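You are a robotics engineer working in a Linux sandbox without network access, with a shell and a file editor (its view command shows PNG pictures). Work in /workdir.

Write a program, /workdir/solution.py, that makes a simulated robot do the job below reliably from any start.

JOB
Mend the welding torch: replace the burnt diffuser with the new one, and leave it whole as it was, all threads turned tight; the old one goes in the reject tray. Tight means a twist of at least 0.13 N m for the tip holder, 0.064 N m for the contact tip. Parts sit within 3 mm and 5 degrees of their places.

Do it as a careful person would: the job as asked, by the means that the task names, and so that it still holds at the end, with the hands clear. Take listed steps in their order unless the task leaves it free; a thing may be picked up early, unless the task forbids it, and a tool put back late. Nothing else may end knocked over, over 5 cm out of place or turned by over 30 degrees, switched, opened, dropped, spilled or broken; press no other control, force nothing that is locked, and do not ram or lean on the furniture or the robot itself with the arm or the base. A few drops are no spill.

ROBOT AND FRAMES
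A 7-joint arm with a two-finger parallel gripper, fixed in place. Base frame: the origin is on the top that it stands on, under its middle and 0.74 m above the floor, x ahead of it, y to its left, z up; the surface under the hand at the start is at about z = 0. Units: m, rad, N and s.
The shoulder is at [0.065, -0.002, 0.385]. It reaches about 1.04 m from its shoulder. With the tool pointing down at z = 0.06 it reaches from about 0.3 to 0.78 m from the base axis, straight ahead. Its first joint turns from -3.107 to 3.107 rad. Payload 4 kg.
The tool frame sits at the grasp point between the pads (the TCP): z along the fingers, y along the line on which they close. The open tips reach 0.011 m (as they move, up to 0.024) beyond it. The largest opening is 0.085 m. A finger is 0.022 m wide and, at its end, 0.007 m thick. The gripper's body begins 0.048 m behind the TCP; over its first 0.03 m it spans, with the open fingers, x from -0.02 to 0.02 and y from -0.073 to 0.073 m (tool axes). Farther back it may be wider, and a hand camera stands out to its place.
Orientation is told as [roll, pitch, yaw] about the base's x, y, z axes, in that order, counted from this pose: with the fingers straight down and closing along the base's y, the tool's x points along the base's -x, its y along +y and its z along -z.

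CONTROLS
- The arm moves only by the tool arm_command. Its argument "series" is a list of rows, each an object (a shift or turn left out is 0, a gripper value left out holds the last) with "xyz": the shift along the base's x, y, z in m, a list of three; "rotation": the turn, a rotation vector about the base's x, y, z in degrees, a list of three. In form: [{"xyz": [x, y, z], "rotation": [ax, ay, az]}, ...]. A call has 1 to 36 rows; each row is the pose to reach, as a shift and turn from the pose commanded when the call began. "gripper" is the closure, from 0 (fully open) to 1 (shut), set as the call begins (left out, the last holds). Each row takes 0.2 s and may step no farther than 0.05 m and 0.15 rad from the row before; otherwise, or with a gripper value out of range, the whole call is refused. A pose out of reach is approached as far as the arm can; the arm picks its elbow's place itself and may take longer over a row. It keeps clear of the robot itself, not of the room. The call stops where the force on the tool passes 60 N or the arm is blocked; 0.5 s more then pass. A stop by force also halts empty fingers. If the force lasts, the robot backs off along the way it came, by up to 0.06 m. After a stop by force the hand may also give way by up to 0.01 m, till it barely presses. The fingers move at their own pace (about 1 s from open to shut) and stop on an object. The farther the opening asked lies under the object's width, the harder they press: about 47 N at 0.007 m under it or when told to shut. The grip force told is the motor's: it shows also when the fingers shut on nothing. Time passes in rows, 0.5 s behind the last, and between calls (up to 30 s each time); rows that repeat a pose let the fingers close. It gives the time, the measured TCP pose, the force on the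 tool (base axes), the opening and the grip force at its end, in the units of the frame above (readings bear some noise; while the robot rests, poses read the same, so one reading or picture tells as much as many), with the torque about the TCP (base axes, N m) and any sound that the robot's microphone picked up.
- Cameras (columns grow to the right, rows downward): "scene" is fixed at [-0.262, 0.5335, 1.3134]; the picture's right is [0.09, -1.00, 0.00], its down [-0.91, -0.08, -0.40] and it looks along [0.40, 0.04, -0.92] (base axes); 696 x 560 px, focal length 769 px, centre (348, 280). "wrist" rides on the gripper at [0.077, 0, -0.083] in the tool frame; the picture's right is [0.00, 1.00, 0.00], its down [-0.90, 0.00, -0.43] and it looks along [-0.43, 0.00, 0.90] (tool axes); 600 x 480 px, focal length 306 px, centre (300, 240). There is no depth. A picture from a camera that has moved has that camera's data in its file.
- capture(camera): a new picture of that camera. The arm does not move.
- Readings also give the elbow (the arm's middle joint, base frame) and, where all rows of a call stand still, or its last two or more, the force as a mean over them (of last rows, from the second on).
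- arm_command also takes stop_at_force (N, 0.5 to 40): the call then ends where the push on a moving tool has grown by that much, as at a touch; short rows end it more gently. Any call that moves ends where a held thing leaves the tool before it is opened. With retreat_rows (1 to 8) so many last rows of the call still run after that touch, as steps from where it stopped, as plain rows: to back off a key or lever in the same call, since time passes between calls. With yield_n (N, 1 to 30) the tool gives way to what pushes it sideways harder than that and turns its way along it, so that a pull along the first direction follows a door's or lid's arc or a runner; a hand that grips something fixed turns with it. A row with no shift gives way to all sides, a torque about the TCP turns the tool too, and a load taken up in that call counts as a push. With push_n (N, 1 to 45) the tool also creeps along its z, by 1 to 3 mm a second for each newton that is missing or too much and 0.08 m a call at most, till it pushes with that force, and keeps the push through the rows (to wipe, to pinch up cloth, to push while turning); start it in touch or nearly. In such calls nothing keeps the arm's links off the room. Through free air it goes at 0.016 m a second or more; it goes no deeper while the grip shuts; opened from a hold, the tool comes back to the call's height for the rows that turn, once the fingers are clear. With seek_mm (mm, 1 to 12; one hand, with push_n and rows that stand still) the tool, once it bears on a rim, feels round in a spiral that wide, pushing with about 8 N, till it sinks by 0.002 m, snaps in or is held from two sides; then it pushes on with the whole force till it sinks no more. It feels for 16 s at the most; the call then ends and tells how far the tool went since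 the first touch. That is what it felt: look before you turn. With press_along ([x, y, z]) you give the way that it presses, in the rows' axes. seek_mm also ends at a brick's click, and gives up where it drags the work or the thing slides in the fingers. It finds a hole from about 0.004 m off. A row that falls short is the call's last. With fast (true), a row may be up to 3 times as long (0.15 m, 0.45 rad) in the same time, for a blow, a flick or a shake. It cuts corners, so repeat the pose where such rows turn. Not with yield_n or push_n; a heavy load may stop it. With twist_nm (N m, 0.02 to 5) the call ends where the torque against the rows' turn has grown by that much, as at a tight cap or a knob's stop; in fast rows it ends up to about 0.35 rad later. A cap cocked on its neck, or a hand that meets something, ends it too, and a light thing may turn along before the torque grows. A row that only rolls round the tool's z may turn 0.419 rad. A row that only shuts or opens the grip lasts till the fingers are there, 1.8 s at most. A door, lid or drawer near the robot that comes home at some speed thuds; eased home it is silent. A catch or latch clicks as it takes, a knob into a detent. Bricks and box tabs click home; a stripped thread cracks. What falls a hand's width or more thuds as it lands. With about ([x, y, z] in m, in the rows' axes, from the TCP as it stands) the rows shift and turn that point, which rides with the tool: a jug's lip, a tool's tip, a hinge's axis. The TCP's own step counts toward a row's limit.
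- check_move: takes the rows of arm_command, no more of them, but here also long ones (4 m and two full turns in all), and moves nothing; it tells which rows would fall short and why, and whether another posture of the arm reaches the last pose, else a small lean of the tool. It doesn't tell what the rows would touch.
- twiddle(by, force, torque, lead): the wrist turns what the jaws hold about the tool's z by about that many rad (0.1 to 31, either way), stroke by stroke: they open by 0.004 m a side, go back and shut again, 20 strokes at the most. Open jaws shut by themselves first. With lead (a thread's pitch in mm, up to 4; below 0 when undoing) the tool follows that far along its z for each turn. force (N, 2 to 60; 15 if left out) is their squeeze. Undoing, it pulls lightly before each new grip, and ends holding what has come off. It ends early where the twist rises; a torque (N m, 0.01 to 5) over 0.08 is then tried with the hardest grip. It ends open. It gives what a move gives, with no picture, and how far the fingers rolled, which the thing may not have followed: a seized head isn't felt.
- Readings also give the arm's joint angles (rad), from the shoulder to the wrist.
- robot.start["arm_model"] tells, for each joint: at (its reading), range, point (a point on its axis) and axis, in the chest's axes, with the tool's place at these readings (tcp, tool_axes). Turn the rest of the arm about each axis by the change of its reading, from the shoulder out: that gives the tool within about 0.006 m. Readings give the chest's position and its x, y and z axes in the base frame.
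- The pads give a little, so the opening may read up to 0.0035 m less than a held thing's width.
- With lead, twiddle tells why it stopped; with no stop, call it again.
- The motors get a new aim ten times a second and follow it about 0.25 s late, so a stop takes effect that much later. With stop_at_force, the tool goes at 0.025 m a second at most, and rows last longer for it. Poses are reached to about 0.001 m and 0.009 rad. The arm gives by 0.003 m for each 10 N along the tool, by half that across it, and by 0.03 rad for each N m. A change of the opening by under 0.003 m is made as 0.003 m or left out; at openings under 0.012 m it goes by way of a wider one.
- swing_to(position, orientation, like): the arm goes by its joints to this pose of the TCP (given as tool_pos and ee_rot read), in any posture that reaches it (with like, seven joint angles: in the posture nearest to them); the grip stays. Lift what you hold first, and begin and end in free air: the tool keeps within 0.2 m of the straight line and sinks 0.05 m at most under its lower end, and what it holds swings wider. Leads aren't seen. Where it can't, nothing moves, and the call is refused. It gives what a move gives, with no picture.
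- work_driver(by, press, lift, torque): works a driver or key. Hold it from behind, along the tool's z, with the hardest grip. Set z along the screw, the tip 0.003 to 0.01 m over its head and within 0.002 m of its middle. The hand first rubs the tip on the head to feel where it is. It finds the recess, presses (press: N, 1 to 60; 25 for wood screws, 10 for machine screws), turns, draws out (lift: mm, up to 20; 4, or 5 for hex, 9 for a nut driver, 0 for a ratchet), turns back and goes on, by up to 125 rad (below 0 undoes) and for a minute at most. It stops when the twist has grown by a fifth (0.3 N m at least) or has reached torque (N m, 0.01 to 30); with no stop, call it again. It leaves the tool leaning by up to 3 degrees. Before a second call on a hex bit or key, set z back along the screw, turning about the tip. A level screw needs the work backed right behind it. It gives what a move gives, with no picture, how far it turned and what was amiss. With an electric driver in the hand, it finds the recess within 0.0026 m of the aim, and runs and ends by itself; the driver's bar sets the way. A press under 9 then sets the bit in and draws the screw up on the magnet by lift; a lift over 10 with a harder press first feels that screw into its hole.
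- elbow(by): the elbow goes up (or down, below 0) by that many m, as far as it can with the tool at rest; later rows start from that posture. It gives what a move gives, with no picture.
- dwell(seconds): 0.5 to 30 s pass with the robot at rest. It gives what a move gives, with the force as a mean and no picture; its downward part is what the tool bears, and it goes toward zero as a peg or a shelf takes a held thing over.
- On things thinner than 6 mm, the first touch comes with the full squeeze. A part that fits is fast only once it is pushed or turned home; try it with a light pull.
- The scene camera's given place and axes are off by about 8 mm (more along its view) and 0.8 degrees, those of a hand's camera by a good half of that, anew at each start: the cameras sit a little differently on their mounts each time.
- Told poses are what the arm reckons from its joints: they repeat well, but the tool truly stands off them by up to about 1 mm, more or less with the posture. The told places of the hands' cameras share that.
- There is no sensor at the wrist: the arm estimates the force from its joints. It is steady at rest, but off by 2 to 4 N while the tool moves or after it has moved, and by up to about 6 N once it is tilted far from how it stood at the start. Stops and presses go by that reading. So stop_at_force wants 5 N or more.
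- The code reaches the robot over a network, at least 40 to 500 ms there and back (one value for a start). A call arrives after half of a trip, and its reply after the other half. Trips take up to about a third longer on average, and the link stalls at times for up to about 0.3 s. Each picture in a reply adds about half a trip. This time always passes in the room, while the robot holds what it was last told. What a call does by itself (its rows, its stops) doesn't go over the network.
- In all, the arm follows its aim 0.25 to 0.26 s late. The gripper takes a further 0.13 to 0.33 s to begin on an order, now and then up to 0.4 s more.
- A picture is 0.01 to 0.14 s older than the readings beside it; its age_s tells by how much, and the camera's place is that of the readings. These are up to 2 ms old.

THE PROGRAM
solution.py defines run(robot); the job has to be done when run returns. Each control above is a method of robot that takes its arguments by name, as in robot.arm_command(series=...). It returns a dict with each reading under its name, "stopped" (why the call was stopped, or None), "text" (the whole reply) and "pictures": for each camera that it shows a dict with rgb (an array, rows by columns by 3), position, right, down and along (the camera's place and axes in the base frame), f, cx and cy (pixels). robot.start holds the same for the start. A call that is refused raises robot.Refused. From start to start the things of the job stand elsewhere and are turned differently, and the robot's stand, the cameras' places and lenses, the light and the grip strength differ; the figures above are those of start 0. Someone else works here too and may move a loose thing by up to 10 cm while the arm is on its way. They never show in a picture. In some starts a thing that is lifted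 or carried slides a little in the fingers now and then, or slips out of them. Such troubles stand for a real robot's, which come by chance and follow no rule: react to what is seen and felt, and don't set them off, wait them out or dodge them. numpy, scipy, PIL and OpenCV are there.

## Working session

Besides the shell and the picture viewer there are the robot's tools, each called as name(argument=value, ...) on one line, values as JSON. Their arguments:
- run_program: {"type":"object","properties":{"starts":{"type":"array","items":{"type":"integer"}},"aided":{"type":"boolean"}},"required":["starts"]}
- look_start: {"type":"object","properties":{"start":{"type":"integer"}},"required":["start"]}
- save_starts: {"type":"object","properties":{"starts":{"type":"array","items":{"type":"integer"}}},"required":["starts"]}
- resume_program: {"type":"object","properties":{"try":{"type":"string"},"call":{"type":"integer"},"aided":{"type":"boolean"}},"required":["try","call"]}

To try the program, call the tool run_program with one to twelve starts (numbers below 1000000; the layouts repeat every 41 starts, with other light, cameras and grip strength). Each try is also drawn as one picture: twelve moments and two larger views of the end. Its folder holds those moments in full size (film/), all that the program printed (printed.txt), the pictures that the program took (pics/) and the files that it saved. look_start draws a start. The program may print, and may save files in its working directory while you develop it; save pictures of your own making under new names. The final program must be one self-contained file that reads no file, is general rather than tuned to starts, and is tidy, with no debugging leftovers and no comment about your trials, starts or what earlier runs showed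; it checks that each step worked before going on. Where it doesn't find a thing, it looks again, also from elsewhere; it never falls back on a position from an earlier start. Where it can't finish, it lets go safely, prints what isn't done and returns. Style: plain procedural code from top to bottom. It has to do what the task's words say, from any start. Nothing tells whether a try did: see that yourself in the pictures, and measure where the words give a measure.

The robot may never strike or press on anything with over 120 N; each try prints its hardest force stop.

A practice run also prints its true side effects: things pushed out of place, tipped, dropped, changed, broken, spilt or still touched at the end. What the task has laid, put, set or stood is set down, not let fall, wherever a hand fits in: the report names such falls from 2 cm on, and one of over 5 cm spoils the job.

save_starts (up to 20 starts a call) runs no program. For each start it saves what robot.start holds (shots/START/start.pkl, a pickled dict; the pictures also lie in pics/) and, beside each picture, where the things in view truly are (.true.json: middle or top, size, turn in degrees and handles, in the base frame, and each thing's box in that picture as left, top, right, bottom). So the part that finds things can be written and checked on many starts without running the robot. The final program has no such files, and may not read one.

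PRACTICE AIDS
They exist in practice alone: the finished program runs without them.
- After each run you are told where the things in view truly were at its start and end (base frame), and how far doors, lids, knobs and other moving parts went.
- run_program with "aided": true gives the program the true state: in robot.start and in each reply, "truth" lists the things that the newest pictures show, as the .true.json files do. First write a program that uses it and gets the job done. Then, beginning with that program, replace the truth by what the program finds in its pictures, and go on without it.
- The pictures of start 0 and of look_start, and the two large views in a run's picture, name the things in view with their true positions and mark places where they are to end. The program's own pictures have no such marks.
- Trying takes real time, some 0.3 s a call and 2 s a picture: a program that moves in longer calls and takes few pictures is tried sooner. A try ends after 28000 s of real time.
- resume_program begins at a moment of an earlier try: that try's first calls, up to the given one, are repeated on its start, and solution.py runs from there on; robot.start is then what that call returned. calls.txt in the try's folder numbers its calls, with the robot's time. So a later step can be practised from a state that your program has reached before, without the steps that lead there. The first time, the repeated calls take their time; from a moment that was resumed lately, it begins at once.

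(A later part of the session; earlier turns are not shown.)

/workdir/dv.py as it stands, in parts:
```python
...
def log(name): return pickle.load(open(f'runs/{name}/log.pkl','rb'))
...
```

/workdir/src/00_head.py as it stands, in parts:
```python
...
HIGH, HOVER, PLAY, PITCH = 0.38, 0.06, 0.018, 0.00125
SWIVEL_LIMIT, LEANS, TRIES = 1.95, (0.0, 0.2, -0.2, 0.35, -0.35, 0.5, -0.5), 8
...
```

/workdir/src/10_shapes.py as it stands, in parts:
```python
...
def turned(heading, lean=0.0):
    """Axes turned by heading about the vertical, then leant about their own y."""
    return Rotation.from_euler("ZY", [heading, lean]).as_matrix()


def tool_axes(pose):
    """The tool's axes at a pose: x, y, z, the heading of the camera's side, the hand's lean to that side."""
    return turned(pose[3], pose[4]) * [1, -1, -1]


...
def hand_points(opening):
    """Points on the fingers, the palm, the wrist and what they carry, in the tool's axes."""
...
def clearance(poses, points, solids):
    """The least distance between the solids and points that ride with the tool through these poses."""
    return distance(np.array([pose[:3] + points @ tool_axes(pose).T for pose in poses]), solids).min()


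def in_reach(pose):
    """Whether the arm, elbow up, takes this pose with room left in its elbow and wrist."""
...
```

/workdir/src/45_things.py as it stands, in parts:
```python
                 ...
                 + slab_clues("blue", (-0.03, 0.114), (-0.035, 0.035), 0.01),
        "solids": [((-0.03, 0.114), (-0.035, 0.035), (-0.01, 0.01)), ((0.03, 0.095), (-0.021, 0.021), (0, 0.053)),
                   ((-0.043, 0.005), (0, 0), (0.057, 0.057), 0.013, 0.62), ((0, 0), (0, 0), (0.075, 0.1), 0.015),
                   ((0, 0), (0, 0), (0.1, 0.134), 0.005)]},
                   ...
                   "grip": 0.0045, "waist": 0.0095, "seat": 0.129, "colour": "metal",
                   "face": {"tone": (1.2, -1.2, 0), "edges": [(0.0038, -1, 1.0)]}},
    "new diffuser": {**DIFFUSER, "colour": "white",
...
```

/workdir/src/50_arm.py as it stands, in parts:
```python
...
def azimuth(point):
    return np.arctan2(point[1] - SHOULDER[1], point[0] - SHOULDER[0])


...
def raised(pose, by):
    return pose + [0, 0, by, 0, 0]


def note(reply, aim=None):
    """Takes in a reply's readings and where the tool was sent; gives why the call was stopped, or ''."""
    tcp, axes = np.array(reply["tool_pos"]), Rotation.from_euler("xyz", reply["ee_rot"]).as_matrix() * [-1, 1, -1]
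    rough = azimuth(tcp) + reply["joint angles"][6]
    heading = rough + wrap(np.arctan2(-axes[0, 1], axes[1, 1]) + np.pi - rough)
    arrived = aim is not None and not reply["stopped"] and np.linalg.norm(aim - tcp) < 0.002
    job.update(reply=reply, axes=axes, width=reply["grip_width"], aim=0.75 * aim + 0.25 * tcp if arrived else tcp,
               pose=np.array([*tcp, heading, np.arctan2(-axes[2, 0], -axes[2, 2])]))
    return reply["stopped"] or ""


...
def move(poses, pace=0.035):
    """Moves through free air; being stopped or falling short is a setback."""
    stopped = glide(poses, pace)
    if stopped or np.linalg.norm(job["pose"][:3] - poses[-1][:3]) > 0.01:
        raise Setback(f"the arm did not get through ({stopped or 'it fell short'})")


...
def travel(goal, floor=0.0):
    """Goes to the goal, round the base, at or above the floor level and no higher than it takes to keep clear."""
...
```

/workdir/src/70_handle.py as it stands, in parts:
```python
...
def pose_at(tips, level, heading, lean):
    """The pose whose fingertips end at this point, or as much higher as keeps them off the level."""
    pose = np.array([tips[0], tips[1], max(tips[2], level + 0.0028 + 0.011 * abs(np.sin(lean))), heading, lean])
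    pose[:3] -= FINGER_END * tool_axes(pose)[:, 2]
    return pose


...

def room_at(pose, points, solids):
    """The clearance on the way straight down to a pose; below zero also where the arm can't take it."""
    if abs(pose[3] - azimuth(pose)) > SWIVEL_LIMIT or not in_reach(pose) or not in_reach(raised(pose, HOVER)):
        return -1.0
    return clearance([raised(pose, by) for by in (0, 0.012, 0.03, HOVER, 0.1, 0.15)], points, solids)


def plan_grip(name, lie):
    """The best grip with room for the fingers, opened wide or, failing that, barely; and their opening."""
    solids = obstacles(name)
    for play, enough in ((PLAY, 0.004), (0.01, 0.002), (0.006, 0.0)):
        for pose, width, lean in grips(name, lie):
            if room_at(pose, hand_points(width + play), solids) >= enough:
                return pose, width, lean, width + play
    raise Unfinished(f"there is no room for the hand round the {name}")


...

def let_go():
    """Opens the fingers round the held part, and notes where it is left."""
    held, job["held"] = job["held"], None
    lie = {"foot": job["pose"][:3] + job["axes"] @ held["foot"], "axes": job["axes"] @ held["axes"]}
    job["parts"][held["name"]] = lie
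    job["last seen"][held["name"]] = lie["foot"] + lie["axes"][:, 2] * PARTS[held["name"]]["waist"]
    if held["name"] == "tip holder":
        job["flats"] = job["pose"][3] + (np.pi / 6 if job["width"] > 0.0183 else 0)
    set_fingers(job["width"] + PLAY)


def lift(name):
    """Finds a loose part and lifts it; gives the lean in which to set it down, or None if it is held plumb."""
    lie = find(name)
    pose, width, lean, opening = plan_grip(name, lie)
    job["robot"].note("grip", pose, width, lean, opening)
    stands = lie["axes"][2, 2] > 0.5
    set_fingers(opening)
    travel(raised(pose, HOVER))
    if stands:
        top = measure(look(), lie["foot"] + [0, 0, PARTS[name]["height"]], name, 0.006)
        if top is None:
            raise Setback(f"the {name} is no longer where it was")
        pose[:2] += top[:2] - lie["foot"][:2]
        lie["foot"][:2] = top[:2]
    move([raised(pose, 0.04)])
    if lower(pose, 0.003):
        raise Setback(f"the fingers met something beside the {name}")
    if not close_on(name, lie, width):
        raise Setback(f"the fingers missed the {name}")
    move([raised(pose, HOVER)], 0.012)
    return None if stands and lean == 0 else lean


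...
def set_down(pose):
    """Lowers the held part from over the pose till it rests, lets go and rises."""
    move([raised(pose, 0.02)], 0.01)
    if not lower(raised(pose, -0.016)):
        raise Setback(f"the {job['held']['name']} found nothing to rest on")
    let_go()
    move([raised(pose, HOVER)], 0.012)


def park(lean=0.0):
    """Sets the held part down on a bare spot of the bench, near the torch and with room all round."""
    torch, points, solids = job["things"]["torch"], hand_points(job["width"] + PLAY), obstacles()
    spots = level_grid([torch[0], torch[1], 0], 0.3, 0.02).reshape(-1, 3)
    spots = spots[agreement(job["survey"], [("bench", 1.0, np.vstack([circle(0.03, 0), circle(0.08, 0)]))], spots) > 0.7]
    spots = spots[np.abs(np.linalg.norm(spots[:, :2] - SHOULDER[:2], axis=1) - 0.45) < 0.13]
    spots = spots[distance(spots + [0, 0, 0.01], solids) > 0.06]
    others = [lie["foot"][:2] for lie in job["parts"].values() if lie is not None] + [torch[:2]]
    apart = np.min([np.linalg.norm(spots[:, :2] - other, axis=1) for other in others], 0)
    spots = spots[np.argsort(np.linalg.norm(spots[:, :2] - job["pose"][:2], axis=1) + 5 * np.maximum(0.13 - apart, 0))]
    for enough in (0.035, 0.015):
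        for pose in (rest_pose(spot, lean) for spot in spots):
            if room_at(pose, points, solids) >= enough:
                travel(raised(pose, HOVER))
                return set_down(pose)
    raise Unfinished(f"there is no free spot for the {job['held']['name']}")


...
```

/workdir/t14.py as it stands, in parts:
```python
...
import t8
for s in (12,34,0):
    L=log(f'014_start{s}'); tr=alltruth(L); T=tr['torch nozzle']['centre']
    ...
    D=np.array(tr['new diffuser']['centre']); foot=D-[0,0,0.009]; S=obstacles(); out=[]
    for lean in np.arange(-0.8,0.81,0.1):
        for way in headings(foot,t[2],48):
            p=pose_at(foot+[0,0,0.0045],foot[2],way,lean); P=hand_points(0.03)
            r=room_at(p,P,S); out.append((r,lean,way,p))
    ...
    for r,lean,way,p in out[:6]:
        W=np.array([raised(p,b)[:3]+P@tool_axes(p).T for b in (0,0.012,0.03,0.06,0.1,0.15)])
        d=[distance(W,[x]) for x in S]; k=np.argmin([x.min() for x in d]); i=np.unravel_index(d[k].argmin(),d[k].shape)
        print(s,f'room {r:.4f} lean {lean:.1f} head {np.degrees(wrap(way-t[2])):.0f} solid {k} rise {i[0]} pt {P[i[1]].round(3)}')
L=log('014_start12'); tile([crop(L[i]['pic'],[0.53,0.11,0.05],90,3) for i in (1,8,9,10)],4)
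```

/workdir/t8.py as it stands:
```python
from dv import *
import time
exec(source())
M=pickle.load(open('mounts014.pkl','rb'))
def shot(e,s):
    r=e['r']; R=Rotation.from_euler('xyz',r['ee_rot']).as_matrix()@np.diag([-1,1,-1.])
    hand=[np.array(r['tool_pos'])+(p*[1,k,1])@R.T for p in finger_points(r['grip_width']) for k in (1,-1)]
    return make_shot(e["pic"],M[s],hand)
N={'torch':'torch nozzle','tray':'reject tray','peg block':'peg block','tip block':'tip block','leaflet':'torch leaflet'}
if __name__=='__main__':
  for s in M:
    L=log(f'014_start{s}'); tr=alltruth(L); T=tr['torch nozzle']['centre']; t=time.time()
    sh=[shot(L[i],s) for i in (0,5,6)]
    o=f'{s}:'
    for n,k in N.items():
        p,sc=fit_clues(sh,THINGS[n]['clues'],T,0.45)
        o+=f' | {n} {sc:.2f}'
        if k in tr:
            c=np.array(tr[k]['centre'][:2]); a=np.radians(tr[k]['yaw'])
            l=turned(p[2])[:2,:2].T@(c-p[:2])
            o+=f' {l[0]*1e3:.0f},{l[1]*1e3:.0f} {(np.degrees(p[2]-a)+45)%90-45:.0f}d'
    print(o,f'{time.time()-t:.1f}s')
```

View /workdir/v/a.png

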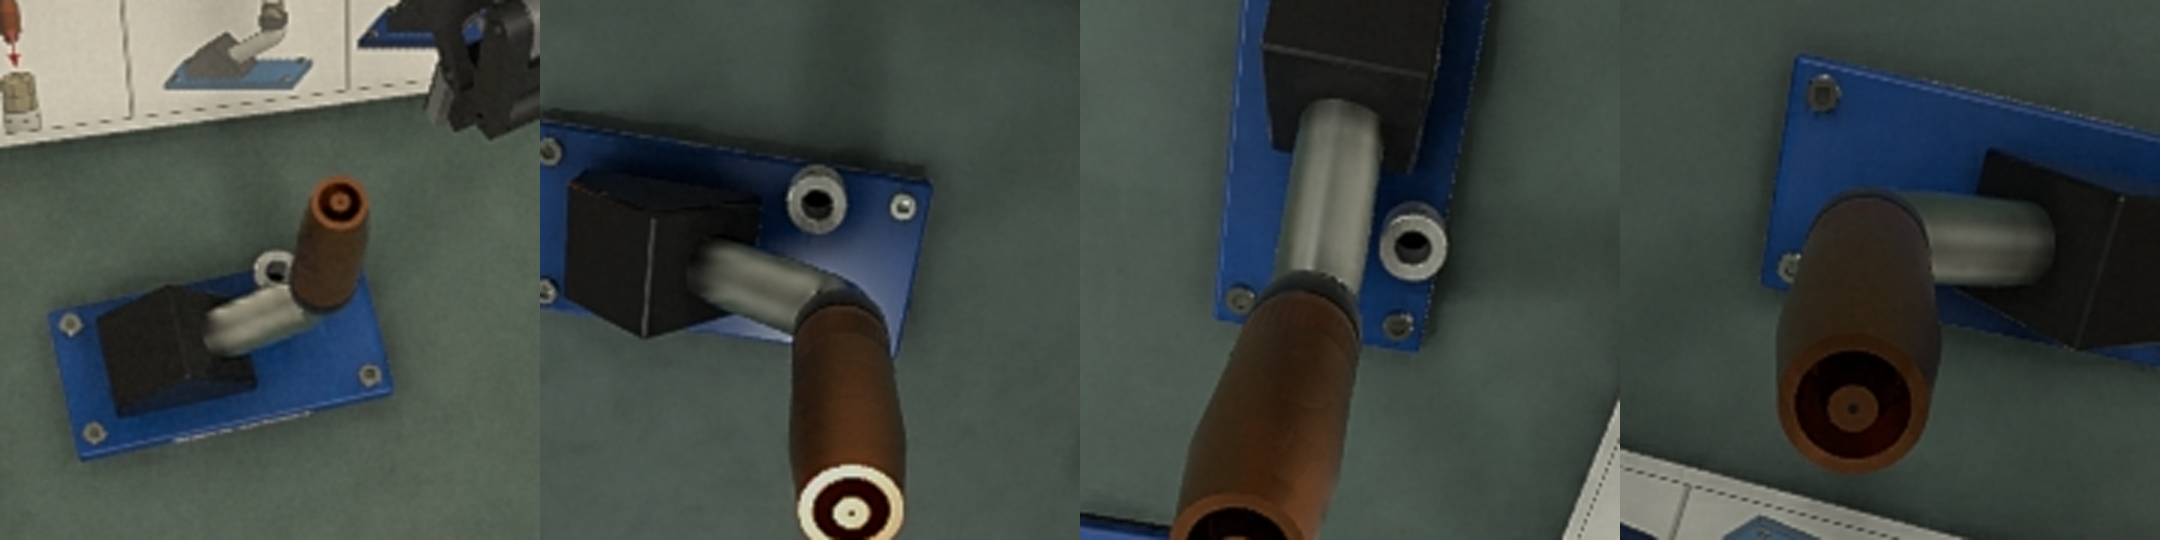

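```bash
cd /workdir && python - <<'EOF'
s=open('src/45_things.py').read()
s=s.replace('((0.03, 0.095), (-0.021, 0.021), (0, 0.053)),','((0.017, 0.058), (-0.021, 0.021), (0.02, 0.081), 0.0, 0.66),').replace('((-0.043, 0.005), (0, 0), (0.057, 0.057), 0.013, 0.62)','((-0.04, 0.017), (0, 0), (0.058, 0.058), 0.0125, 0.62)')
s=s.replace('''"face": {"tone": (1.2, -1.2, 0), "edges"''','''"face": {"tone": (1.2, -1.2, 0), "edges"''')
open('src/45_things.py','w').write(s)
s=open('src/50_arm.py').read()
s=s.replace('''def note(reply''','''def backed(pose, by):
    """The pose drawn back along the fingers."""
    return pose - [*(by * tool_axes(pose)[:, 2]), 0, 0]


def note(reply''')
open('src/50_arm.py','w').write(s)
s=open('src/70_handle.py').read()
old=s[s.index('def room_at'):s.index('def plan_grip')]
new='''def room_at(pose, points, solids):
    """The clearance on the way to a pose, down and then along the fingers; below zero where the arm can't take it."""
    hover = backed(pose, HOVER)
    if abs(pose[3] - azimuth(pose)) > SWIVEL_LIMIT or not in_reach(pose) or not in_reach(hover):
        return -1.0
    way = [backed(pose, by) for by in (0.008, 0.018, 0.03, 0.045)] + [raised(hover, by) for by in (0, 0.02, 0.04, 0.08, 0.13)]
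    room = clearance([pose], points, solids)
    return room if room < 0 else min(room, clearance(way, points, solids))


'''
s=s.replace(old,new)
s=s.replace('''    travel(raised(pose, HOVER))
    if stands:''','''    travel(backed(pose, HOVER))
    if stands:''').replace('move([raised(pose, 0.04)])','move([backed(pose, 0.04)])').replace('''    move([raised(pose, HOVER)], 0.012)
    return None''','''    move([raised(pose, 0.003), raised(backed(pose, HOVER), 0.003)], 0.012)
    return None''')
s=s.replace('''    move([raised(pose, 0.02)], 0.01)
    if not lower''','''    travel(raised(pose, HOVER))
    move([raised(pose, 0.02)], 0.01)
    if not lower''').replace('''    let_go()
    move([raised(pose, HOVER)], 0.012)''','''    let_go()
    move([backed(pose, HOVER)], 0.012)''').replace('''                travel(raised(pose, HOVER))
                return set_down(pose)''','''                return set_down(pose)''').replace('"""Lowers the held part from over the pose till it rests, lets go and rises."""','"""Lowers the held part at this pose till it rests, lets go and draws back."""')
open('src/70_handle.py','w').write(s)
s=open('t14.py').read()
s=s[:s.index("L=log('014_start12')")].replace("p=pose_at(foot+[0,0,0.0045]","p=pose_at(foot+[0,0,0.0045]+OFF*np.sign(lean)*turned(way)[:,0]").replace('for s in (12,34,0):','for s,OFF in ((12,0),(12,0.005),(34,0)):').replace('out[:6]','out[:4]').replace('(-0.8,0.81,0.1)','(-0.5,0.51,0.1)').replace('raised(p,b)','backed(p,b)').replace(',0.1,0.15)',')').replace('hand_points(0.03)','hand_points(0.034)')
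open('t14.py','w').write(s)
EOF
python t14.py
```

```text
12 room 0.0028 lean -0.5 head 82 solid 2 rise 0 pt [0.011 0.025 0.022]
12 room 0.0024 lean -0.5 head 98 solid 2 rise 0 pt [0.    0.025 0.022]
12 room 0.0022 lean -0.5 head 45 solid 5 rise 0 pt [ 0.06  -0.02  -0.072]
12 room 0.0022 lean -0.5 head 52 solid 5 rise 0 pt [ 0.073 -0.02  -0.072]
12 room 0.0048 lean -0.5 head 82 solid 1 rise 0 pt [-0.011 -0.025  0.022]
12 room 0.0040 lean -0.2 head 75 solid 1 rise 0 pt [-0.011 -0.025  0.022]
12 room 0.0039 lean -0.5 head 38 solid 1 rise 0 pt [-0.011 -0.017  0.022]
12 room 0.0039 lean -0.5 head 75 solid 1 rise 0 pt [-0.011 -0.025  0.022]
34 room 0.0046 lean 0.5 head 97 solid 2 rise 0 pt [-0.011  0.021  0.022]
34 room 0.0046 lean -0.5 head -83 solid 5 rise 0 pt [ 0.087  0.02  -0.072]
34 room 0.0040 lean 0.4 head 105 solid 1 rise 0 pt [ 0.011 -0.025  0.022]
34 room 0.0040 lean -0.3 head -68 solid 1 rise 0 pt [-0.011  0.021  0.022]
```

```bash
cd /workdir && ls && wc -l src/* && cat mk.sh devwrap.py && cat src/00_head.py src/10_shapes.py src/20_camera.py src/30_rings.py
```

```text
__pycache__
devlib.py
devwrap.py
dv.py
exp.py
main.py
mk.sh
mont.py
mounts014.pkl
pics
runs
sheet.py
shots
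solution.py
src
start0
survey.py
t1.py
t10.py
t11.py
t12.py
t13.py
t14.py
t2.py
t3.py
t4.py
t5.py
t6.py
t7.py
t8.py
t9.py
v
   16 src/00_head.py
   92 src/10_shapes.py
   43 src/20_camera.py
   50 src/30_rings.py
   57 src/40_colours.py
   85 src/45_things.py
  153 src/50_arm.py
  156 src/60_find.py
  185 src/70_handle.py
  164 src/80_torch.py
   47 src/90_run.py
 1048 total
#!/bin/sh
# mk.sh [final]
cd /workdir
if [ "$1" = final ]; then cat src/*.py | grep -v 'job\["robot"\].note(' > solution.py; else cat src/*.py devwrap.py > solution.py; fi
python -m py_compile solution.py


# ======== development wrapper
_run = run
class _Spy:
    def __init__(s, robot):
        s.r=robot; s.start=robot.start; s.Refused=robot.Refused; s.f=open('trace.txt','w'); s.n=0; s.pics=[]; s.known={}
    def note(s,*a):
        s.f.write('   # '+' '.join(str(np.round(x,4)) if isinstance(x,(float,np.ndarray)) else str(x) for x in a)+'\n'); s.f.flush()
    def __getattr__(s,k):
        import inspect,pickle
        def call(**kw):
            r=getattr(s.r,k)(**kw); s.n+=1
            st=[f.function for f in inspect.stack()[1:] if f.function not in('command','glide','move','run','_run','persist','<module>') and f.filename==inspect.stack()[0].filename]
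            o=f"{s.n} {'/'.join(st[::-1])}"
            if 'tool_pos' in r:
                o+=f" t{r['t']:.0f} p{r['tool_pos']} r{np.round(r['ee_rot'],2).tolist()} w{r['grip_width']} g{r['grasp_force']:.0f} F{np.round(r.get('mean force',r.get('force')),0).tolist()}".replace(', ',',')
                if 'heard' in r['text']: o+=' '+[l for l in r['text'].split('\n') if 'heard' in l][0]
                if k=='twiddle': o+=f" rolled {r.get('fingers rolled')}"
            if r['stopped']: o+=' STOP '+r['stopped'][:110]
            for t in r.get('truth') or []:
                if t['name']=='scrap' or 'centre' not in t: continue
                key=np.r_[t['centre'],t.get('tilt',0)/2000]
                if t['name'] not in s.known or np.abs(key-s.known[t['name']]).max()>0.0006 or k=='twiddle' and 'tip' in t['name'] and 'block' not in t['name']:
                    s.known[t['name']]=key
                    o+=f" | {t['name']} {t['centre']} y{t['yaw']:.0f} t{t.get('tilt')}".replace(', ',',') if not (job.get('held') and job['held']['name'] in t['name'].replace('contact tip','tip holder')) else ''
                if job.get('held') and t['name']==job['held']['name'].replace('nozzle','torch nozzle') and 'tool_pos' in r:
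                    R=Rotation.from_euler('xyz',r['ee_rot']).as_matrix()*[-1,1,-1]
                    o+=f" HAND{np.round(R.T@(np.array(t['centre'])-r['tool_pos'])*1e3).astype(int).tolist()}t{t.get('tilt')}".replace(' ','').replace('HAND',' HAND')
            s.f.write(o+'\n'); s.f.flush()
            if k=='capture':
                p=dict(r['pictures'][kw['camera']]); p.pop('rgb')
                s.pics.append(dict(n=s.n,where=st[::-1],pic=p,cam=kw['camera'],truth=r.get('truth'),mount=job['mount'],pose=job['pose'],axes=job['axes'],width=job['width'],things=dict(job['things']),held=job['held']))
                pickle.dump(s.pics,open('pics.pkl','wb'))
            return r
        return call
def run(robot):
    import builtins,traceback
    spy=_Spy(robot)
    globals()['print']=lambda *a: (spy.note('PRINT',*a),builtins.print(f'[{spy.n}]',*a))
    try: _run(spy)
    except Exception as e:
        spy.note(traceback.format_exc()); builtins.print(f'[{spy.n}] CRASH',repr(e)[:200])
import numpy as np
import cv2
from scipy.optimize import least_squares
from scipy.spatial.transform import Rotation

# The arm and the hand (m).
SHOULDER = np.array([0.06, 0.0, 0.385])
UPPER_ARM, FOREARM, WRIST_TO_TCP = 0.42, 0.314, 0.31
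FULL_OPENING, FINGER_END = 0.085, 0.0235

# Ways of working (m, rad).
HIGH, HOVER, PLAY, PITCH = 0.38, 0.06, 0.018, 0.00125
SWIVEL_LIMIT, LEANS, TRIES = 1.95, (0.0, 0.2, -0.2, 0.35, -0.35, 0.5, -0.5), 8
CALIBRATION_VIEWS = [(HIGH, 0.0, (0, 0)), (0.33, 1.8, (0.03, 0)), (0.21, 1.8, (0, 0)), (0.21, 0.0, (0, 0)),
                     (0.28, 0.0, (0, 0.03)), (0.21, -1.8, (0, 0)), (0.33, -1.8, (-0.03, -0.03))]


# ---------------------------------------------------------------- shapes and clearance

def wrap(angle):
    return (angle + np.pi) % (2 * np.pi) - np.pi


def turned(heading, lean=0.0):
    """Axes turned by heading about the vertical, then leant about their own y."""
    return Rotation.from_euler("ZY", [heading, lean]).as_matrix()


def tool_axes(pose):
    """The tool's axes at a pose: x, y, z, the heading of the camera's side, the hand's lean to that side."""
    return turned(pose[3], pose[4]) * [1, -1, -1]


def lattice(xs, ys, zs, step):
    """Points through a block, given by its three ranges."""
    ticks = [np.linspace(low, high, int(np.ceil(abs(high - low) / step)) + 1) for low, high in (xs, ys, zs)]
    return np.stack(np.meshgrid(*ticks), -1).reshape(-1, 3)


def outline(xs, ys, z, step=0.012):
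    """Points round a level rectangle."""
    sides = [(xs, (y, y)) for y in ys] + [((x, x), ys) for x in xs]
    return np.vstack([lattice(along_x, along_y, (z, z), step) for along_x, along_y in sides])


def circle(radius, z, count=16):
    angles = np.arange(count) * 2 * np.pi / count
    return np.stack([radius * np.cos(angles), radius * np.sin(angles), 0 * angles + z], -1)


def finger_points(opening):
    """Points on the links of the finger at the tool's +y, link by link."""
    inner = opening / 2
    end = FINGER_END - 0.0125 * (opening / FULL_OPENING) ** 2.5
    return [lattice((-0.011, 0.011), (inner, inner + 0.008), (end - 0.038, end), 0.006),
            lattice((-0.014, 0.014), (inner + 0.004, inner + 0.02), (end - 0.05, end - 0.03), 0.01),
            lattice((-0.02, 0.02), (inner + 0.004, inner + 0.032), (-0.048, end - 0.05), 0.01),
            lattice((-0.02, 0.02), (0, 0.064 + 0.1 * opening), (-0.095, -0.048), 0.014)]


def hand_points(opening):
    """Points on the fingers, the palm, the wrist and what they carry, in the tool's axes."""
    finger = np.vstack(finger_points(opening))
    palm = [circle(0.04 if z > -0.13 else 0.048, z, 20) for z in np.arange(-0.078, -0.34, -0.02)]
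    fittings = [lattice((0.06, 0.1), (-0.02, 0.02), (-0.112, -0.072), 0.014),
                lattice((0.04, 0.06), (-0.01, 0.01), (-0.125, -0.095), 0.014),
                lattice((0.05, 0.09), (-0.046, 0.046), (-0.19, -0.135), 0.03),
                lattice((-0.065, -0.04), (-0.034, 0.034), (-0.135, -0.08), 0.016)]
    return np.vstack([finger, finger * [1, -1, 1]] + palm + fittings)


def solid(place, xs, ys, zs, rounding=0.0, lean=0.0):
    """A block with rounded edges, given by its ranges about a place (x, y, heading)."""
    low, high = np.array([xs, ys, zs], float).T
    axes = turned(place[2], lean)
    return np.array([place[0], place[1], 0.0]) + axes @ (low + high) / 2, axes, (high - low) / 2, rounding


def corners(centre, axes, half, rounding):
    return centre + (lattice((-1, 1), (-1, 1), (-1, 1), 2) * (half + rounding)) @ axes.T


def distance(points, solids):
    """Each point's distance from the nearest solid; below zero inside one."""
    nearest = np.full(np.shape(points)[:-1], 1.0)
    for centre, axes, half, rounding in solids:
        beyond = np.abs((points - centre) @ axes) - half
        apart = np.linalg.norm(np.maximum(beyond, 0), axis=-1) + np.minimum(beyond.max(-1), 0)
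        nearest = np.minimum(nearest, apart - rounding)
    return nearest


def clearance(poses, points, solids):
    """The least distance between the solids and points that ride with the tool through these poses."""
    return distance(np.array([pose[:3] + points @ tool_axes(pose).T for pose in poses]), solids).min()


def in_reach(pose):
    """Whether the arm, elbow up, takes this pose with room left in its elbow and wrist."""
    along = tool_axes(pose)[:, 2]
    to_wrist = pose[:3] - WRIST_TO_TCP * along - SHOULDER
    span = np.linalg.norm(to_wrist)
    if not 0.26 < span < 0.715:
        return False
    rise = np.arcsin(to_wrist[2] / span) - np.arccos((span ** 2 + FOREARM ** 2 - UPPER_ARM ** 2) / (2 * span * FOREARM))
    forearm = turned(np.arctan2(to_wrist[1], to_wrist[0]), -rise)[:, 0]
    return forearm @ along > np.cos(1.95)

# ---------------------------------------------------------------- camera geometry

def make_shot(picture, mount=np.zeros(6), blockers=()):
    """A picture with its camera, whose told place mount corrects; blockers are point sets that hide the view."""
    left, _, right = np.linalg.svd(np.array([picture["right"], picture["down"], picture["along"]], float).T)
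    shot = {"rgb": np.asarray(picture["rgb"], np.float32), "f": picture["f"],
            "centre": np.array([picture["cx"] - 0.5, picture["cy"] - 0.5]),
            "told": (np.array(picture["position"], float), left @ right), "blockers": list(blockers)}
    return remounted(shot, mount)


def remounted(shot, mount):
    """The shot with its camera shifted and turned (a rotation vector) from its told place."""
    origin, axes = shot["told"]
    return {**shot, "origin": origin + axes @ mount[:3], "axes": axes @ Rotation.from_rotvec(mount[3:]).as_matrix()}


def project(shot, points):
    local = (np.asarray(points, float) - shot["origin"]) @ shot["axes"]
    return shot["centre"] + shot["f"] * local[..., :2] / np.maximum(local[..., 2:], 1e-4)


def sample(image, pixels):
    """The image's values at these pixels, interpolated; zero outside it."""
    grid = np.clip(pixels, -1e4, 1e4).astype(np.float32)
    flat = grid.reshape(-1, grid.shape[-2], 2)
    return cv2.remap(image, flat[..., 0], flat[..., 1], cv2.INTER_LINEAR).reshape(grid.shape[:-1])


def level_grid(centre, half, step):
    """Points of a level square about the centre, indexed [x, y]."""
    ticks = np.arange(-round(half / step), round(half / step) + 1) * step
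    x, y = np.meshgrid(ticks, ticks, indexing="ij")
    return np.asarray(centre, float) + np.stack([x, y, 0 * x], -1)


def crossing(sightings):
    """The point nearest to the rays of these (shot, point) sightings, and how far the worst ray misses it."""
    rays = [(shot["origin"], (point - shot["origin"]) / np.linalg.norm(point - shot["origin"])) for shot, point in sightings]
    across = [np.eye(3) - np.outer(way, way) for _, way in rays]
    point = np.linalg.lstsq(sum(across), sum(a @ origin for a, (origin, _) in zip(across, rays)), rcond=None)[0]
    return point, max(np.linalg.norm(a @ (point - origin)) for a, (origin, _) in zip(across, rays))

# ---------------------------------------------------------------- round faces, measured finely

def spot_face(shot, guess, face, reach):
    """The likeliest centre, within reach of the guess and on its level, of a face with round edges."""
    outer = max(radius for radius, _, _ in face["edges"])
    step = max(0.0003, 0.5 * np.linalg.norm(guess - shot["origin"]) / shot["f"])
    grid = level_grid(guess, reach + outer + 3 * step, step)
    tone = cv2.GaussianBlur(sample(shot["rgb"] @ np.float32(face["tone"]), project(shot, grid)), (0, 0), 1.0)
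    slope = np.gradient(tone)
    size = np.hypot(*slope) + 1.5
    offsets = level_grid([0, 0, 0], outer + 2 * step, step)[..., :2]
    apart = np.linalg.norm(offsets, axis=-1) + 1e-9
    kernel = 0
    for radius, sign, weight in face["edges"]:
        band = np.exp(-0.5 * ((apart - radius) / (0.8 * step)) ** 2)
        kernel = kernel + sign * weight * band / band.sum()
    score = sum(cv2.filter2D(slope[i] / size, -1, np.float32(kernel * offsets[..., i] / apart)) for i in (0, 1))
    score[np.linalg.norm(grid - guess, axis=-1) > reach] = -1
    best = np.unravel_index(np.argmax(score), score.shape)
    return grid[best], float(score[best])


def fit_face(shot, centre, face):
    """Fits the face's round edges on the centre's level: centre, radii and the share of the edges found."""
    tone = shot["rgb"] @ np.float32(face["tone"])
    pixel = np.linalg.norm(centre - shot["origin"]) / shot["f"]
    angles = np.linspace(0, 2 * np.pi, 72, endpoint=False)
    spokes = np.stack([np.cos(angles), np.sin(angles), 0 * angles], -1)
    radii = np.array([radius for radius, _, _ in face["edges"]])
    shares = np.repeat([weight for _, _, weight in face["edges"]], len(angles))
    design = np.hstack([np.tile(spokes[:, :2], (len(radii), 1)), np.repeat(np.eye(len(radii)), len(angles), 0)])
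    for span in (3.5, 3.0, 2.5):
        across = np.linspace(-span, span, 29) * pixel
        offsets, strengths = [], []
        for radius, (_, sign, _) in zip(radii, face["edges"]):
            points = centre + spokes[:, None] * (radius + across)[None, :, None]
            slope = sign * np.gradient(cv2.blur(sample(tone, project(shot, points)), (5, 1)), across / pixel, axis=1)
            peak = slope.max(1, keepdims=True)
            crest = np.maximum(slope - 0.5 * peak, 0) + 1e-9
            offsets.append(crest @ across / crest.sum(1))
            strengths.append(np.clip(peak[:, 0] / 6.0, 0, 1))
        offsets, strengths = np.concatenate(offsets), np.concatenate(strengths)
        weights = strengths * shares + 1e-6
        for _ in range(6):
            change = np.linalg.lstsq(design * weights[:, None] ** 0.5, offsets * weights ** 0.5, rcond=None)[0]
            misses = np.abs(design @ change - offsets) / pixel
            weights = strengths * shares / (1 + (misses / 0.3) ** 2) + 1e-6
        centre, radii = centre + [change[0], change[1], 0], radii + change[2:]
    return centre, radii, float(np.sum(shares * (misses < 0.6) * (strengths > 0.5)))  / len(angles)
```

```bash
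cd /workdir && cat src/40_colours.py src/45_things.py src/50_arm.py
```

```text
# ---------------------------------------------------------------- things, found by their colours

def colours(shot):
    """Masks of the colours that matter, judged against the bench's own colour in this picture."""
    if "masks" not in shot:
        rgb = cv2.GaussianBlur(shot["rgb"], (0, 0), 0.8)
        r, g, b = np.moveaxis(rgb[::4, ::4], -1, 0)
        benchlike = (g > 1.02 * r) & (g < 1.45 * r) & (g > 0.98 * b) & (g < 1.35 * b) & (g > 45) & (g < 160)
        bench = np.median(rgb[::4, ::4][benchlike], 0) if benchlike.sum() > 200 else np.float32([85, 97, 87])
        r, g, b = np.moveaxis((rgb + 4) / (bench + 4), -1, 0)
        light, red, blue = (r + g + b) / 3, np.log(r / g), np.log(b / g)
        seen = np.ones(light.shape, np.uint8)
        for points in shot["blockers"]:
            cv2.fillConvexPoly(seen, cv2.convexHull(np.int32(np.clip(project(shot, points), -3e3, 3e3))), 0)
        masks = {
            "seen": seen,
            "bench": (np.abs(red) < 0.065) & (np.abs(blue) < 0.09) & (light > 0.35) & (light < 1.5),
            "blue": blue - red / 2 > 0.3,
            "orange": (red - blue / 2 > 0.6) & (r > 0.95),
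            "metal": (blue - red / 2 < -0.28) & (red - blue / 2 > 0.2),
            "white": (light > np.where(red > 0.065, 1.05, 1.5)) & (np.abs(red - 0.1) < 0.16) & (np.abs(blue) < 0.18),
            "black": (light < 0.62) & (np.abs(red - 0.2) < 0.15) & (np.abs(blue) < 0.22),
        }
        shot["masks"] = {name: np.float32(mask * seen) for name, mask in masks.items()}
    return shot["masks"]


def agreement(shots, clues, places):
    """How well the clues (colour, weight, points) hold at each place (x, y, heading): 1 at best."""
    scores = []
    for batch in np.array_split(places, 1 + len(places) // 5000):
        cos, sin, score = np.cos(batch[:, 2:]), np.sin(batch[:, 2:]), 0
        for colour, weight, (x, y, z) in ((colour, weight, points.T) for colour, weight, points in clues):
            points = np.stack([batch[:, :1] + cos * x - sin * y, batch[:, 1:2] + sin * x + cos * y, 0 * cos + z], -1)
            views = [(colours(shot), project(shot, points)) for shot in shots]
            hits, seen = (sum(sample(masks[name], pixels) for masks, pixels in views) for name in (colour, "seen"))
            score = score + weight * (hits / np.maximum(seen, 1)).mean(1)
        scores.append(score)
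    return np.concatenate(scores) / sum(max(weight, 0) for _, weight, _ in clues)


def fit_clues(shots, clues, centre, reach, step=0.01):
    """The place within reach of the centre where the clues hold best, and their agreement there.

    The first clue has to hold at any heading."""
    spots = level_grid([centre[0], centre[1], 0], reach, step).reshape(-1, 3)
    spots = spots[agreement(shots, clues[:1], spots) > 0.45]
    if not len(spots):
        return np.array([centre[0], centre[1], 0.0]), 0.0
    places = (spots[:, None] + np.arange(-12, 12)[:, None] * [0, 0, np.pi / 12]).reshape(-1, 3)
    best = places[np.argmax(agreement(shots, clues, places))]
    for scale in (1.0, 0.5, 0.25):
        places = best + scale * lattice((-1, 1), (-1, 1), (-1, 1), 0.34) * [step, step, 0.2]
        scores = agreement(shots, clues, places)
        best = places[scores > scores.max() - 0.01].mean(0)
    return best, float(scores.max())

# ---------------------------------------------------------------- what the things look like

def slab_clues(colour, xs, ys, top):
    """Clues for a low rectangular thing of one colour that stands free on the bench."""
    def rim(grown, levels):
        return np.vstack([outline(np.add(xs, [-grown, grown]), np.add(ys, [-grown, grown]), z) for z in levels])
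    return [(colour, 1.0, rim(-0.003, [top])), (colour, -1.0, rim(0.006, [0, top])), ("bench", 0.5, rim(0.018, [0]))]


def on_sheet(along, up):
    """Points on the leaflet's leaning face, by their ranges along its foot and up its slope."""
    return lattice((0, 0), along, up, 0.02) @ turned(0.0, SHEET_LEAN).T - [0.02, 0, 0]


SHEET_LEAN = np.radians(30)
THINGS = {
    "torch": {
        "clues": [("metal", 1.0, lattice((0, 0), (0, 0), (0.1, 0.165), 0.008)),
                  ("black", 0.5, lattice((0.045, 0.09), (-0.012, 0.012), (0.026, 0.026), 0.012))]
                 + slab_clues("blue", (-0.03, 0.114), (-0.035, 0.035), 0.01),
        "solids": [((-0.03, 0.114), (-0.035, 0.035), (-0.01, 0.01)), ((0.017, 0.058), (-0.021, 0.021), (0.02, 0.081), 0.0, 0.66),
                   ((-0.04, 0.017), (0, 0), (0.058, 0.058), 0.0125, 0.62), ((0, 0), (0, 0), (0.075, 0.1), 0.015),
                   ((0, 0), (0, 0), (0.1, 0.134), 0.005)]},
    "tray": {
        "clues": [("orange", 0.5, circle(0.03, 0.006))] + slab_clues("metal", (-0.065, 0.065), (-0.05, 0.05), 0.03),
        "solids": [((-0.065, 0.065), (y, y), (0, 0.027), 0.004) for y in (-0.048, 0.048)]
                  + [((x, x), (-0.05, 0.05), (0, 0.027), 0.004) for x in (-0.063, 0.063)]},
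    "peg block": {
        "clues": [("blue", 0.5, circle(0.01, 0.01))] + slab_clues("blue", (-0.05, 0.05), (-0.022, 0.022), 0.01),
        "solids": [((-0.05, 0.05), (-0.022, 0.022), (-0.01, 0.01))]
                  + [((x, x), (0, 0), (0, 0.018), 0.005) for x in (-0.025, 0.025)]},
    "tip block": {
        "clues": [("blue", 0.5, circle(0.013, 0.014))] + slab_clues("blue", (-0.022, 0.022), (-0.022, 0.022), 0.014),
        "solids": [((-0.022, 0.022), (-0.022, 0.022), (-0.01, 0.014))]},
    "leaflet": {
        "clues": [("white", 0.2, on_sheet((-0.01, 0.01), (0.03, 0.05))),
                  ("white", 1.0, on_sheet((-0.2, 0.2), (0.007, 0.007))),
                  ("bench", 1.0, lattice((-0.034, -0.034), (-0.2, 0.2), (0, 0), 0.02))]
                 + [("white", weight, on_sheet((y, y), (0.01, 0.2)))
                    for y, weight in ((-0.222, -0.3), (-0.203, 0.4), (0.203, 0.4), (0.222, -0.3))],
        "solids": [((-0.018, 0.13), (-0.212, 0.212), (-0.012, 0.3), 0.0, SHEET_LEAN)]},
}

STAND = solid((0, 0, 0), (-0.12, 0.15), (-0.13, 0.22), (0, 0.1))

# Heights count from a part's foot. A profile lists stretches (from, to, radius); the fingertips end at grip on a standing
# part and at waist on a lying one; seat is the foot's level on the torch. The top face has a tone (weights of red,
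# green and blue) and round edges (radius, sign of the step outward, weight).
DIFFUSER = {"height": 0.018, "width": 0.02, "profile": [(0, 0.018, 0.01)], "grip": 0.0045, "waist": 0.0095, "seat": 0.111}
PARTS = {
    "nozzle": {"height": 0.086, "width": 0.028, "profile": [(0, 0.062, 0.014), (0.062, 0.086, 0.0115)],
               "grip": 0.0465, "waist": 0.04, "seat": 0.09, "colour": "metal",
               "face": {"tone": (1, 0, 0), "edges": [(0.008, 1, 1.0)]}},
    "tip holder": {"height": 0.048, "width": 0.017, "profile": [(0, 0.022, 0.0095), (0.022, 0.048, 0.0052)],
                   "grip": 0.0045, "waist": 0.0095, "seat": 0.129, "colour": "metal",
                   "face": {"tone": (1.2, -1.2, 0), "edges": [(0.0038, -1, 1.0)]}},
    "new diffuser": {**DIFFUSER, "colour": "white",
                     "face": {"tone": (0.4, 0.3, 0.3), "edges": [(0.01, -1, 0.5), (0.0053, 1, 0.5)]}},
    "burnt diffuser": {**DIFFUSER, "colour": "black"},
}


def part_points(name):
    """Points on a part's skin, in its own axes."""
    return np.vstack([circle(radius, z, 12) for low, high, radius in PARTS[name]["profile"]
                      for z in np.linspace(low, high, int((high - low) / 0.012) + 2)])


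def lying_clues(name, level):
    """Clues for a part that lies on its side on this level, its waist at the place and its top toward the heading."""
    part = PARTS[name]

    def skin(stations, radius, angles):
        return np.array([[station - part["waist"], radius * np.sin(angle), level + part["width"] / 2 + radius * np.cos(angle)]
                         for station in stations for angle in angles])

    back, flanks = np.linspace(-0.7, 0.7, 5), (-np.pi / 2, np.pi / 2)
    stretches = [(np.linspace(low + 0.0012, high - 0.0012, 7), radius) for low, high, radius in part["profile"]]
    inside = np.vstack([skin(stations, radius, back) for stations, radius in stretches])
    sides = np.vstack([skin(stations, radius - 0.0012, flanks) for stations, radius in stretches])
    beside = np.vstack([skin(stations, radius + 0.002, flanks) for stations, radius in stretches])
    beyond = np.vstack([skin([-0.0015], stretches[0][1], back), skin([part["height"] + 0.0015], stretches[-1][1], back)])
    return [(part["colour"], 0.1, circle(0.003, level + part["width"] - 0.001, 6)), (part["colour"], 1.0, inside),
            (part["colour"], 0.3, sides), ("bench", -0.3, sides), (part["colour"], -0.6, beside), (part["colour"], -0.4, beyond)]

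# ---------------------------------------------------------------- moving and looking

class Setback(Exception):
    """A step went wrong, and may be tried again."""


class Unfinished(Exception):
    """The job can't be carried on."""


job = {}


def azimuth(point):
    return np.arctan2(point[1] - SHOULDER[1], point[0] - SHOULDER[0])


def upright(point, z, swivel=0.0):
    """The pose that points down over this point, with the camera turned by swivel from the outward side."""
    return np.array([point[0], point[1], z, azimuth(point) + swivel, 0.0])


def raised(pose, by):
    return pose + [0, 0, by, 0, 0]


def backed(pose, by):
    """The pose drawn back along the fingers."""
    return pose - [*(by * tool_axes(pose)[:, 2]), 0, 0]


def note(reply, aim=None):
    """Takes in a reply's readings and where the tool was sent; gives why the call was stopped, or ''."""
    tcp, axes = np.array(reply["tool_pos"]), Rotation.from_euler("xyz", reply["ee_rot"]).as_matrix() * [-1, 1, -1]
    rough = azimuth(tcp) + reply["joint angles"][6]
    heading = rough + wrap(np.arctan2(-axes[0, 1], axes[1, 1]) + np.pi - rough)
    arrived = aim is not None and not reply["stopped"] and np.linalg.norm(aim - tcp) < 0.002
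    job.update(reply=reply, axes=axes, width=reply["grip_width"], aim=0.75 * aim + 0.25 * tcp if arrived else tcp,
               pose=np.array([*tcp, heading, np.arctan2(-axes[2, 0], -axes[2, 2])]))
    return reply["stopped"] or ""


def command(rows, **options):
    """Runs arm rows; a part that has left the fingers is a setback."""
    stopped = note(job["robot"].arm_command(series=rows, **options), job["aim"] + rows[-1].get("xyz", 0.0))
    held = job["held"]
    if held and (job["width"] < held["width"] - 0.004 or "left the tool" in stopped):
        job["held"], job["parts"][held["name"]] = None, None
        job["last seen"][held["name"]] = job["pose"][:3]
        raise Setback(f"the {held['name']} slipped out of the fingers")
    return stopped


def glide(poses, pace=0.04, **options):
    """Moves straight from pose to pose, pace metres a row at most, and gives why it was stopped."""
    path = []
    for start, end in zip([job["pose"]] + poses, poses):
        change = end - start
        count = int(np.ceil(max(np.linalg.norm(change[:3]) / pace, np.linalg.norm(change[3:]) / 0.12, 1)))
        path += [start + change * (i + 1) / count for i in range(count)]
    rows = [{"xyz": (pose[:3] - job["aim"]).tolist(),
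             "rotation": Rotation.from_matrix(tool_axes(pose) @ job["axes"].T).as_rotvec(degrees=True).tolist()}
            for pose in path[:24]]
    stopped = command(rows + rows[-1:], **options)
    return stopped if stopped or len(path) <= 24 else glide(path[24:], 1.1 * pace, **options)


def move(poses, pace=0.035):
    """Moves through free air; being stopped or falling short is a setback."""
    stopped = glide(poses, pace)
    if stopped or np.linalg.norm(job["pose"][:3] - poses[-1][:3]) > 0.01:
        raise Setback(f"the arm did not get through ({stopped or 'it fell short'})")


def lower(goal, pace=0.002):
    """Goes gently down to the goal or to a touch, and tells whether it touched."""
    last = 1.0
    while glide([goal], pace, stop_at_force=6):
        if job["pose"][2] > last - 0.0007:
            return True
        last, pace = job["pose"][2], 0.0015
    return job["pose"][2] > goal[2] + 0.0015


def set_fingers(opening):
    closure = float(np.clip(1 - opening / FULL_OPENING, 0, 1))
    note(job["robot"].arm_command(series=[{"xyz": [0, 0, 0]}], gripper=closure), job["aim"])


def obstacles(without=None):
    """The solids of everything that is known to stand about, but for one part."""
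    solids = [STAND] + job["walls"]
    solids += [solid(place, *shape) for name, place in job["things"].items() for shape in THINGS[name]["solids"]]
    for name, lie in job["parts"].items():
        if lie is not None and name != without:
            for low, high, radius in PARTS[name]["profile"]:
                half = np.array([0.7 * radius, 0.7 * radius, (high - low) / 2 - 0.3 * radius])
                solids.append((lie["foot"] + lie["axes"][:, 2] * (low + high) / 2, lie["axes"], half, 0.3 * radius))
    return solids


def held_points():
    """Points on the held part, in the tool's axes."""
    held = job["held"]
    return held["foot"] + part_points(held["name"]) @ held["axes"].T if held else np.zeros((0, 3))


def moving_points():
    return np.vstack([hand_points(job["width"]), held_points()])


def travel(goal, floor=0.0):
    """Goes to the goal, round the base, at or above the floor level and no higher than it takes to keep clear."""
    start, points, solids = job["pose"], moving_points(), obstacles()
    count = int(max(np.linalg.norm(goal[:3] - start[:3]) / 0.025, np.linalg.norm(goal[3:] - start[3:]) / 0.115)) + 2
    path = np.linspace(start, goal, count)
    out = path[1:-1, :2] - SHOULDER[:2]
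    path[1:-1, :2] += out * np.maximum(0.28 / np.linalg.norm(out, axis=1, keepdims=True) - 1, 0)
    margin = min(0.02, 0.7 * clearance([start, goal], points, solids))
    for level in np.arange(max(floor, min(start[2], goal[2])), 0.6, 0.02):
        path[:, 2] = np.linspace(max(start[2], level), max(goal[2], level), count)
        if level > 0.34 or clearance(path, points, solids) >= margin:
            break
    move(list(path) + [goal])


def torch_blockers():
    """The torch's tall pieces, which hide what is behind them."""
    shapes = THINGS["torch"]["solids"][1:3] + [((-0.013, 0.013), (-0.013, 0.013), (0.075, 0.177))]
    return [corners(*solid(job["things"]["torch"], *shape)) for shape in shapes]


def look(blockers=()):
    """A picture from the wrist camera."""
    picture = job["robot"].capture(camera="wrist")["pictures"]["wrist"]
    links = [job["pose"][:3] + link * [1, side, 1] @ job["axes"].T for link in finger_points(job["width"]) for side in (1, -1)]
    return make_shot(picture, job["mount"], links + list(blockers))


def look_round(point, z):
    """Pictures of a point from three sides, taken from the level z or as near to it as there is room."""
    shots, points, solids = [], moving_points(), obstacles()
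    home = job["things"]["torch"][:2]
    side = np.sign(job["pose"][3] - azimuth(job["pose"])) or 1.0
    for swivel in (1.4 * side, 0.0, -1.4 * side):
        poses = [upright(point[:2] + share * (home - point[:2]), z + rise, swivel)
                 for share in np.arange(0, 1.01, 0.1) for rise in np.arange(0, 0.13, 0.02)]
        poses.sort(key=lambda pose: pose[2] + 1.5 * np.linalg.norm(pose[:2] - point[:2]))
        pose = next((pose for pose in poses if in_reach(pose) and clearance([pose], points, solids) > 0.025), None)
        travel(upright(home, 0.3, swivel) if pose is None else pose)
        shots.append(look(torch_blockers()))
    return shots
```

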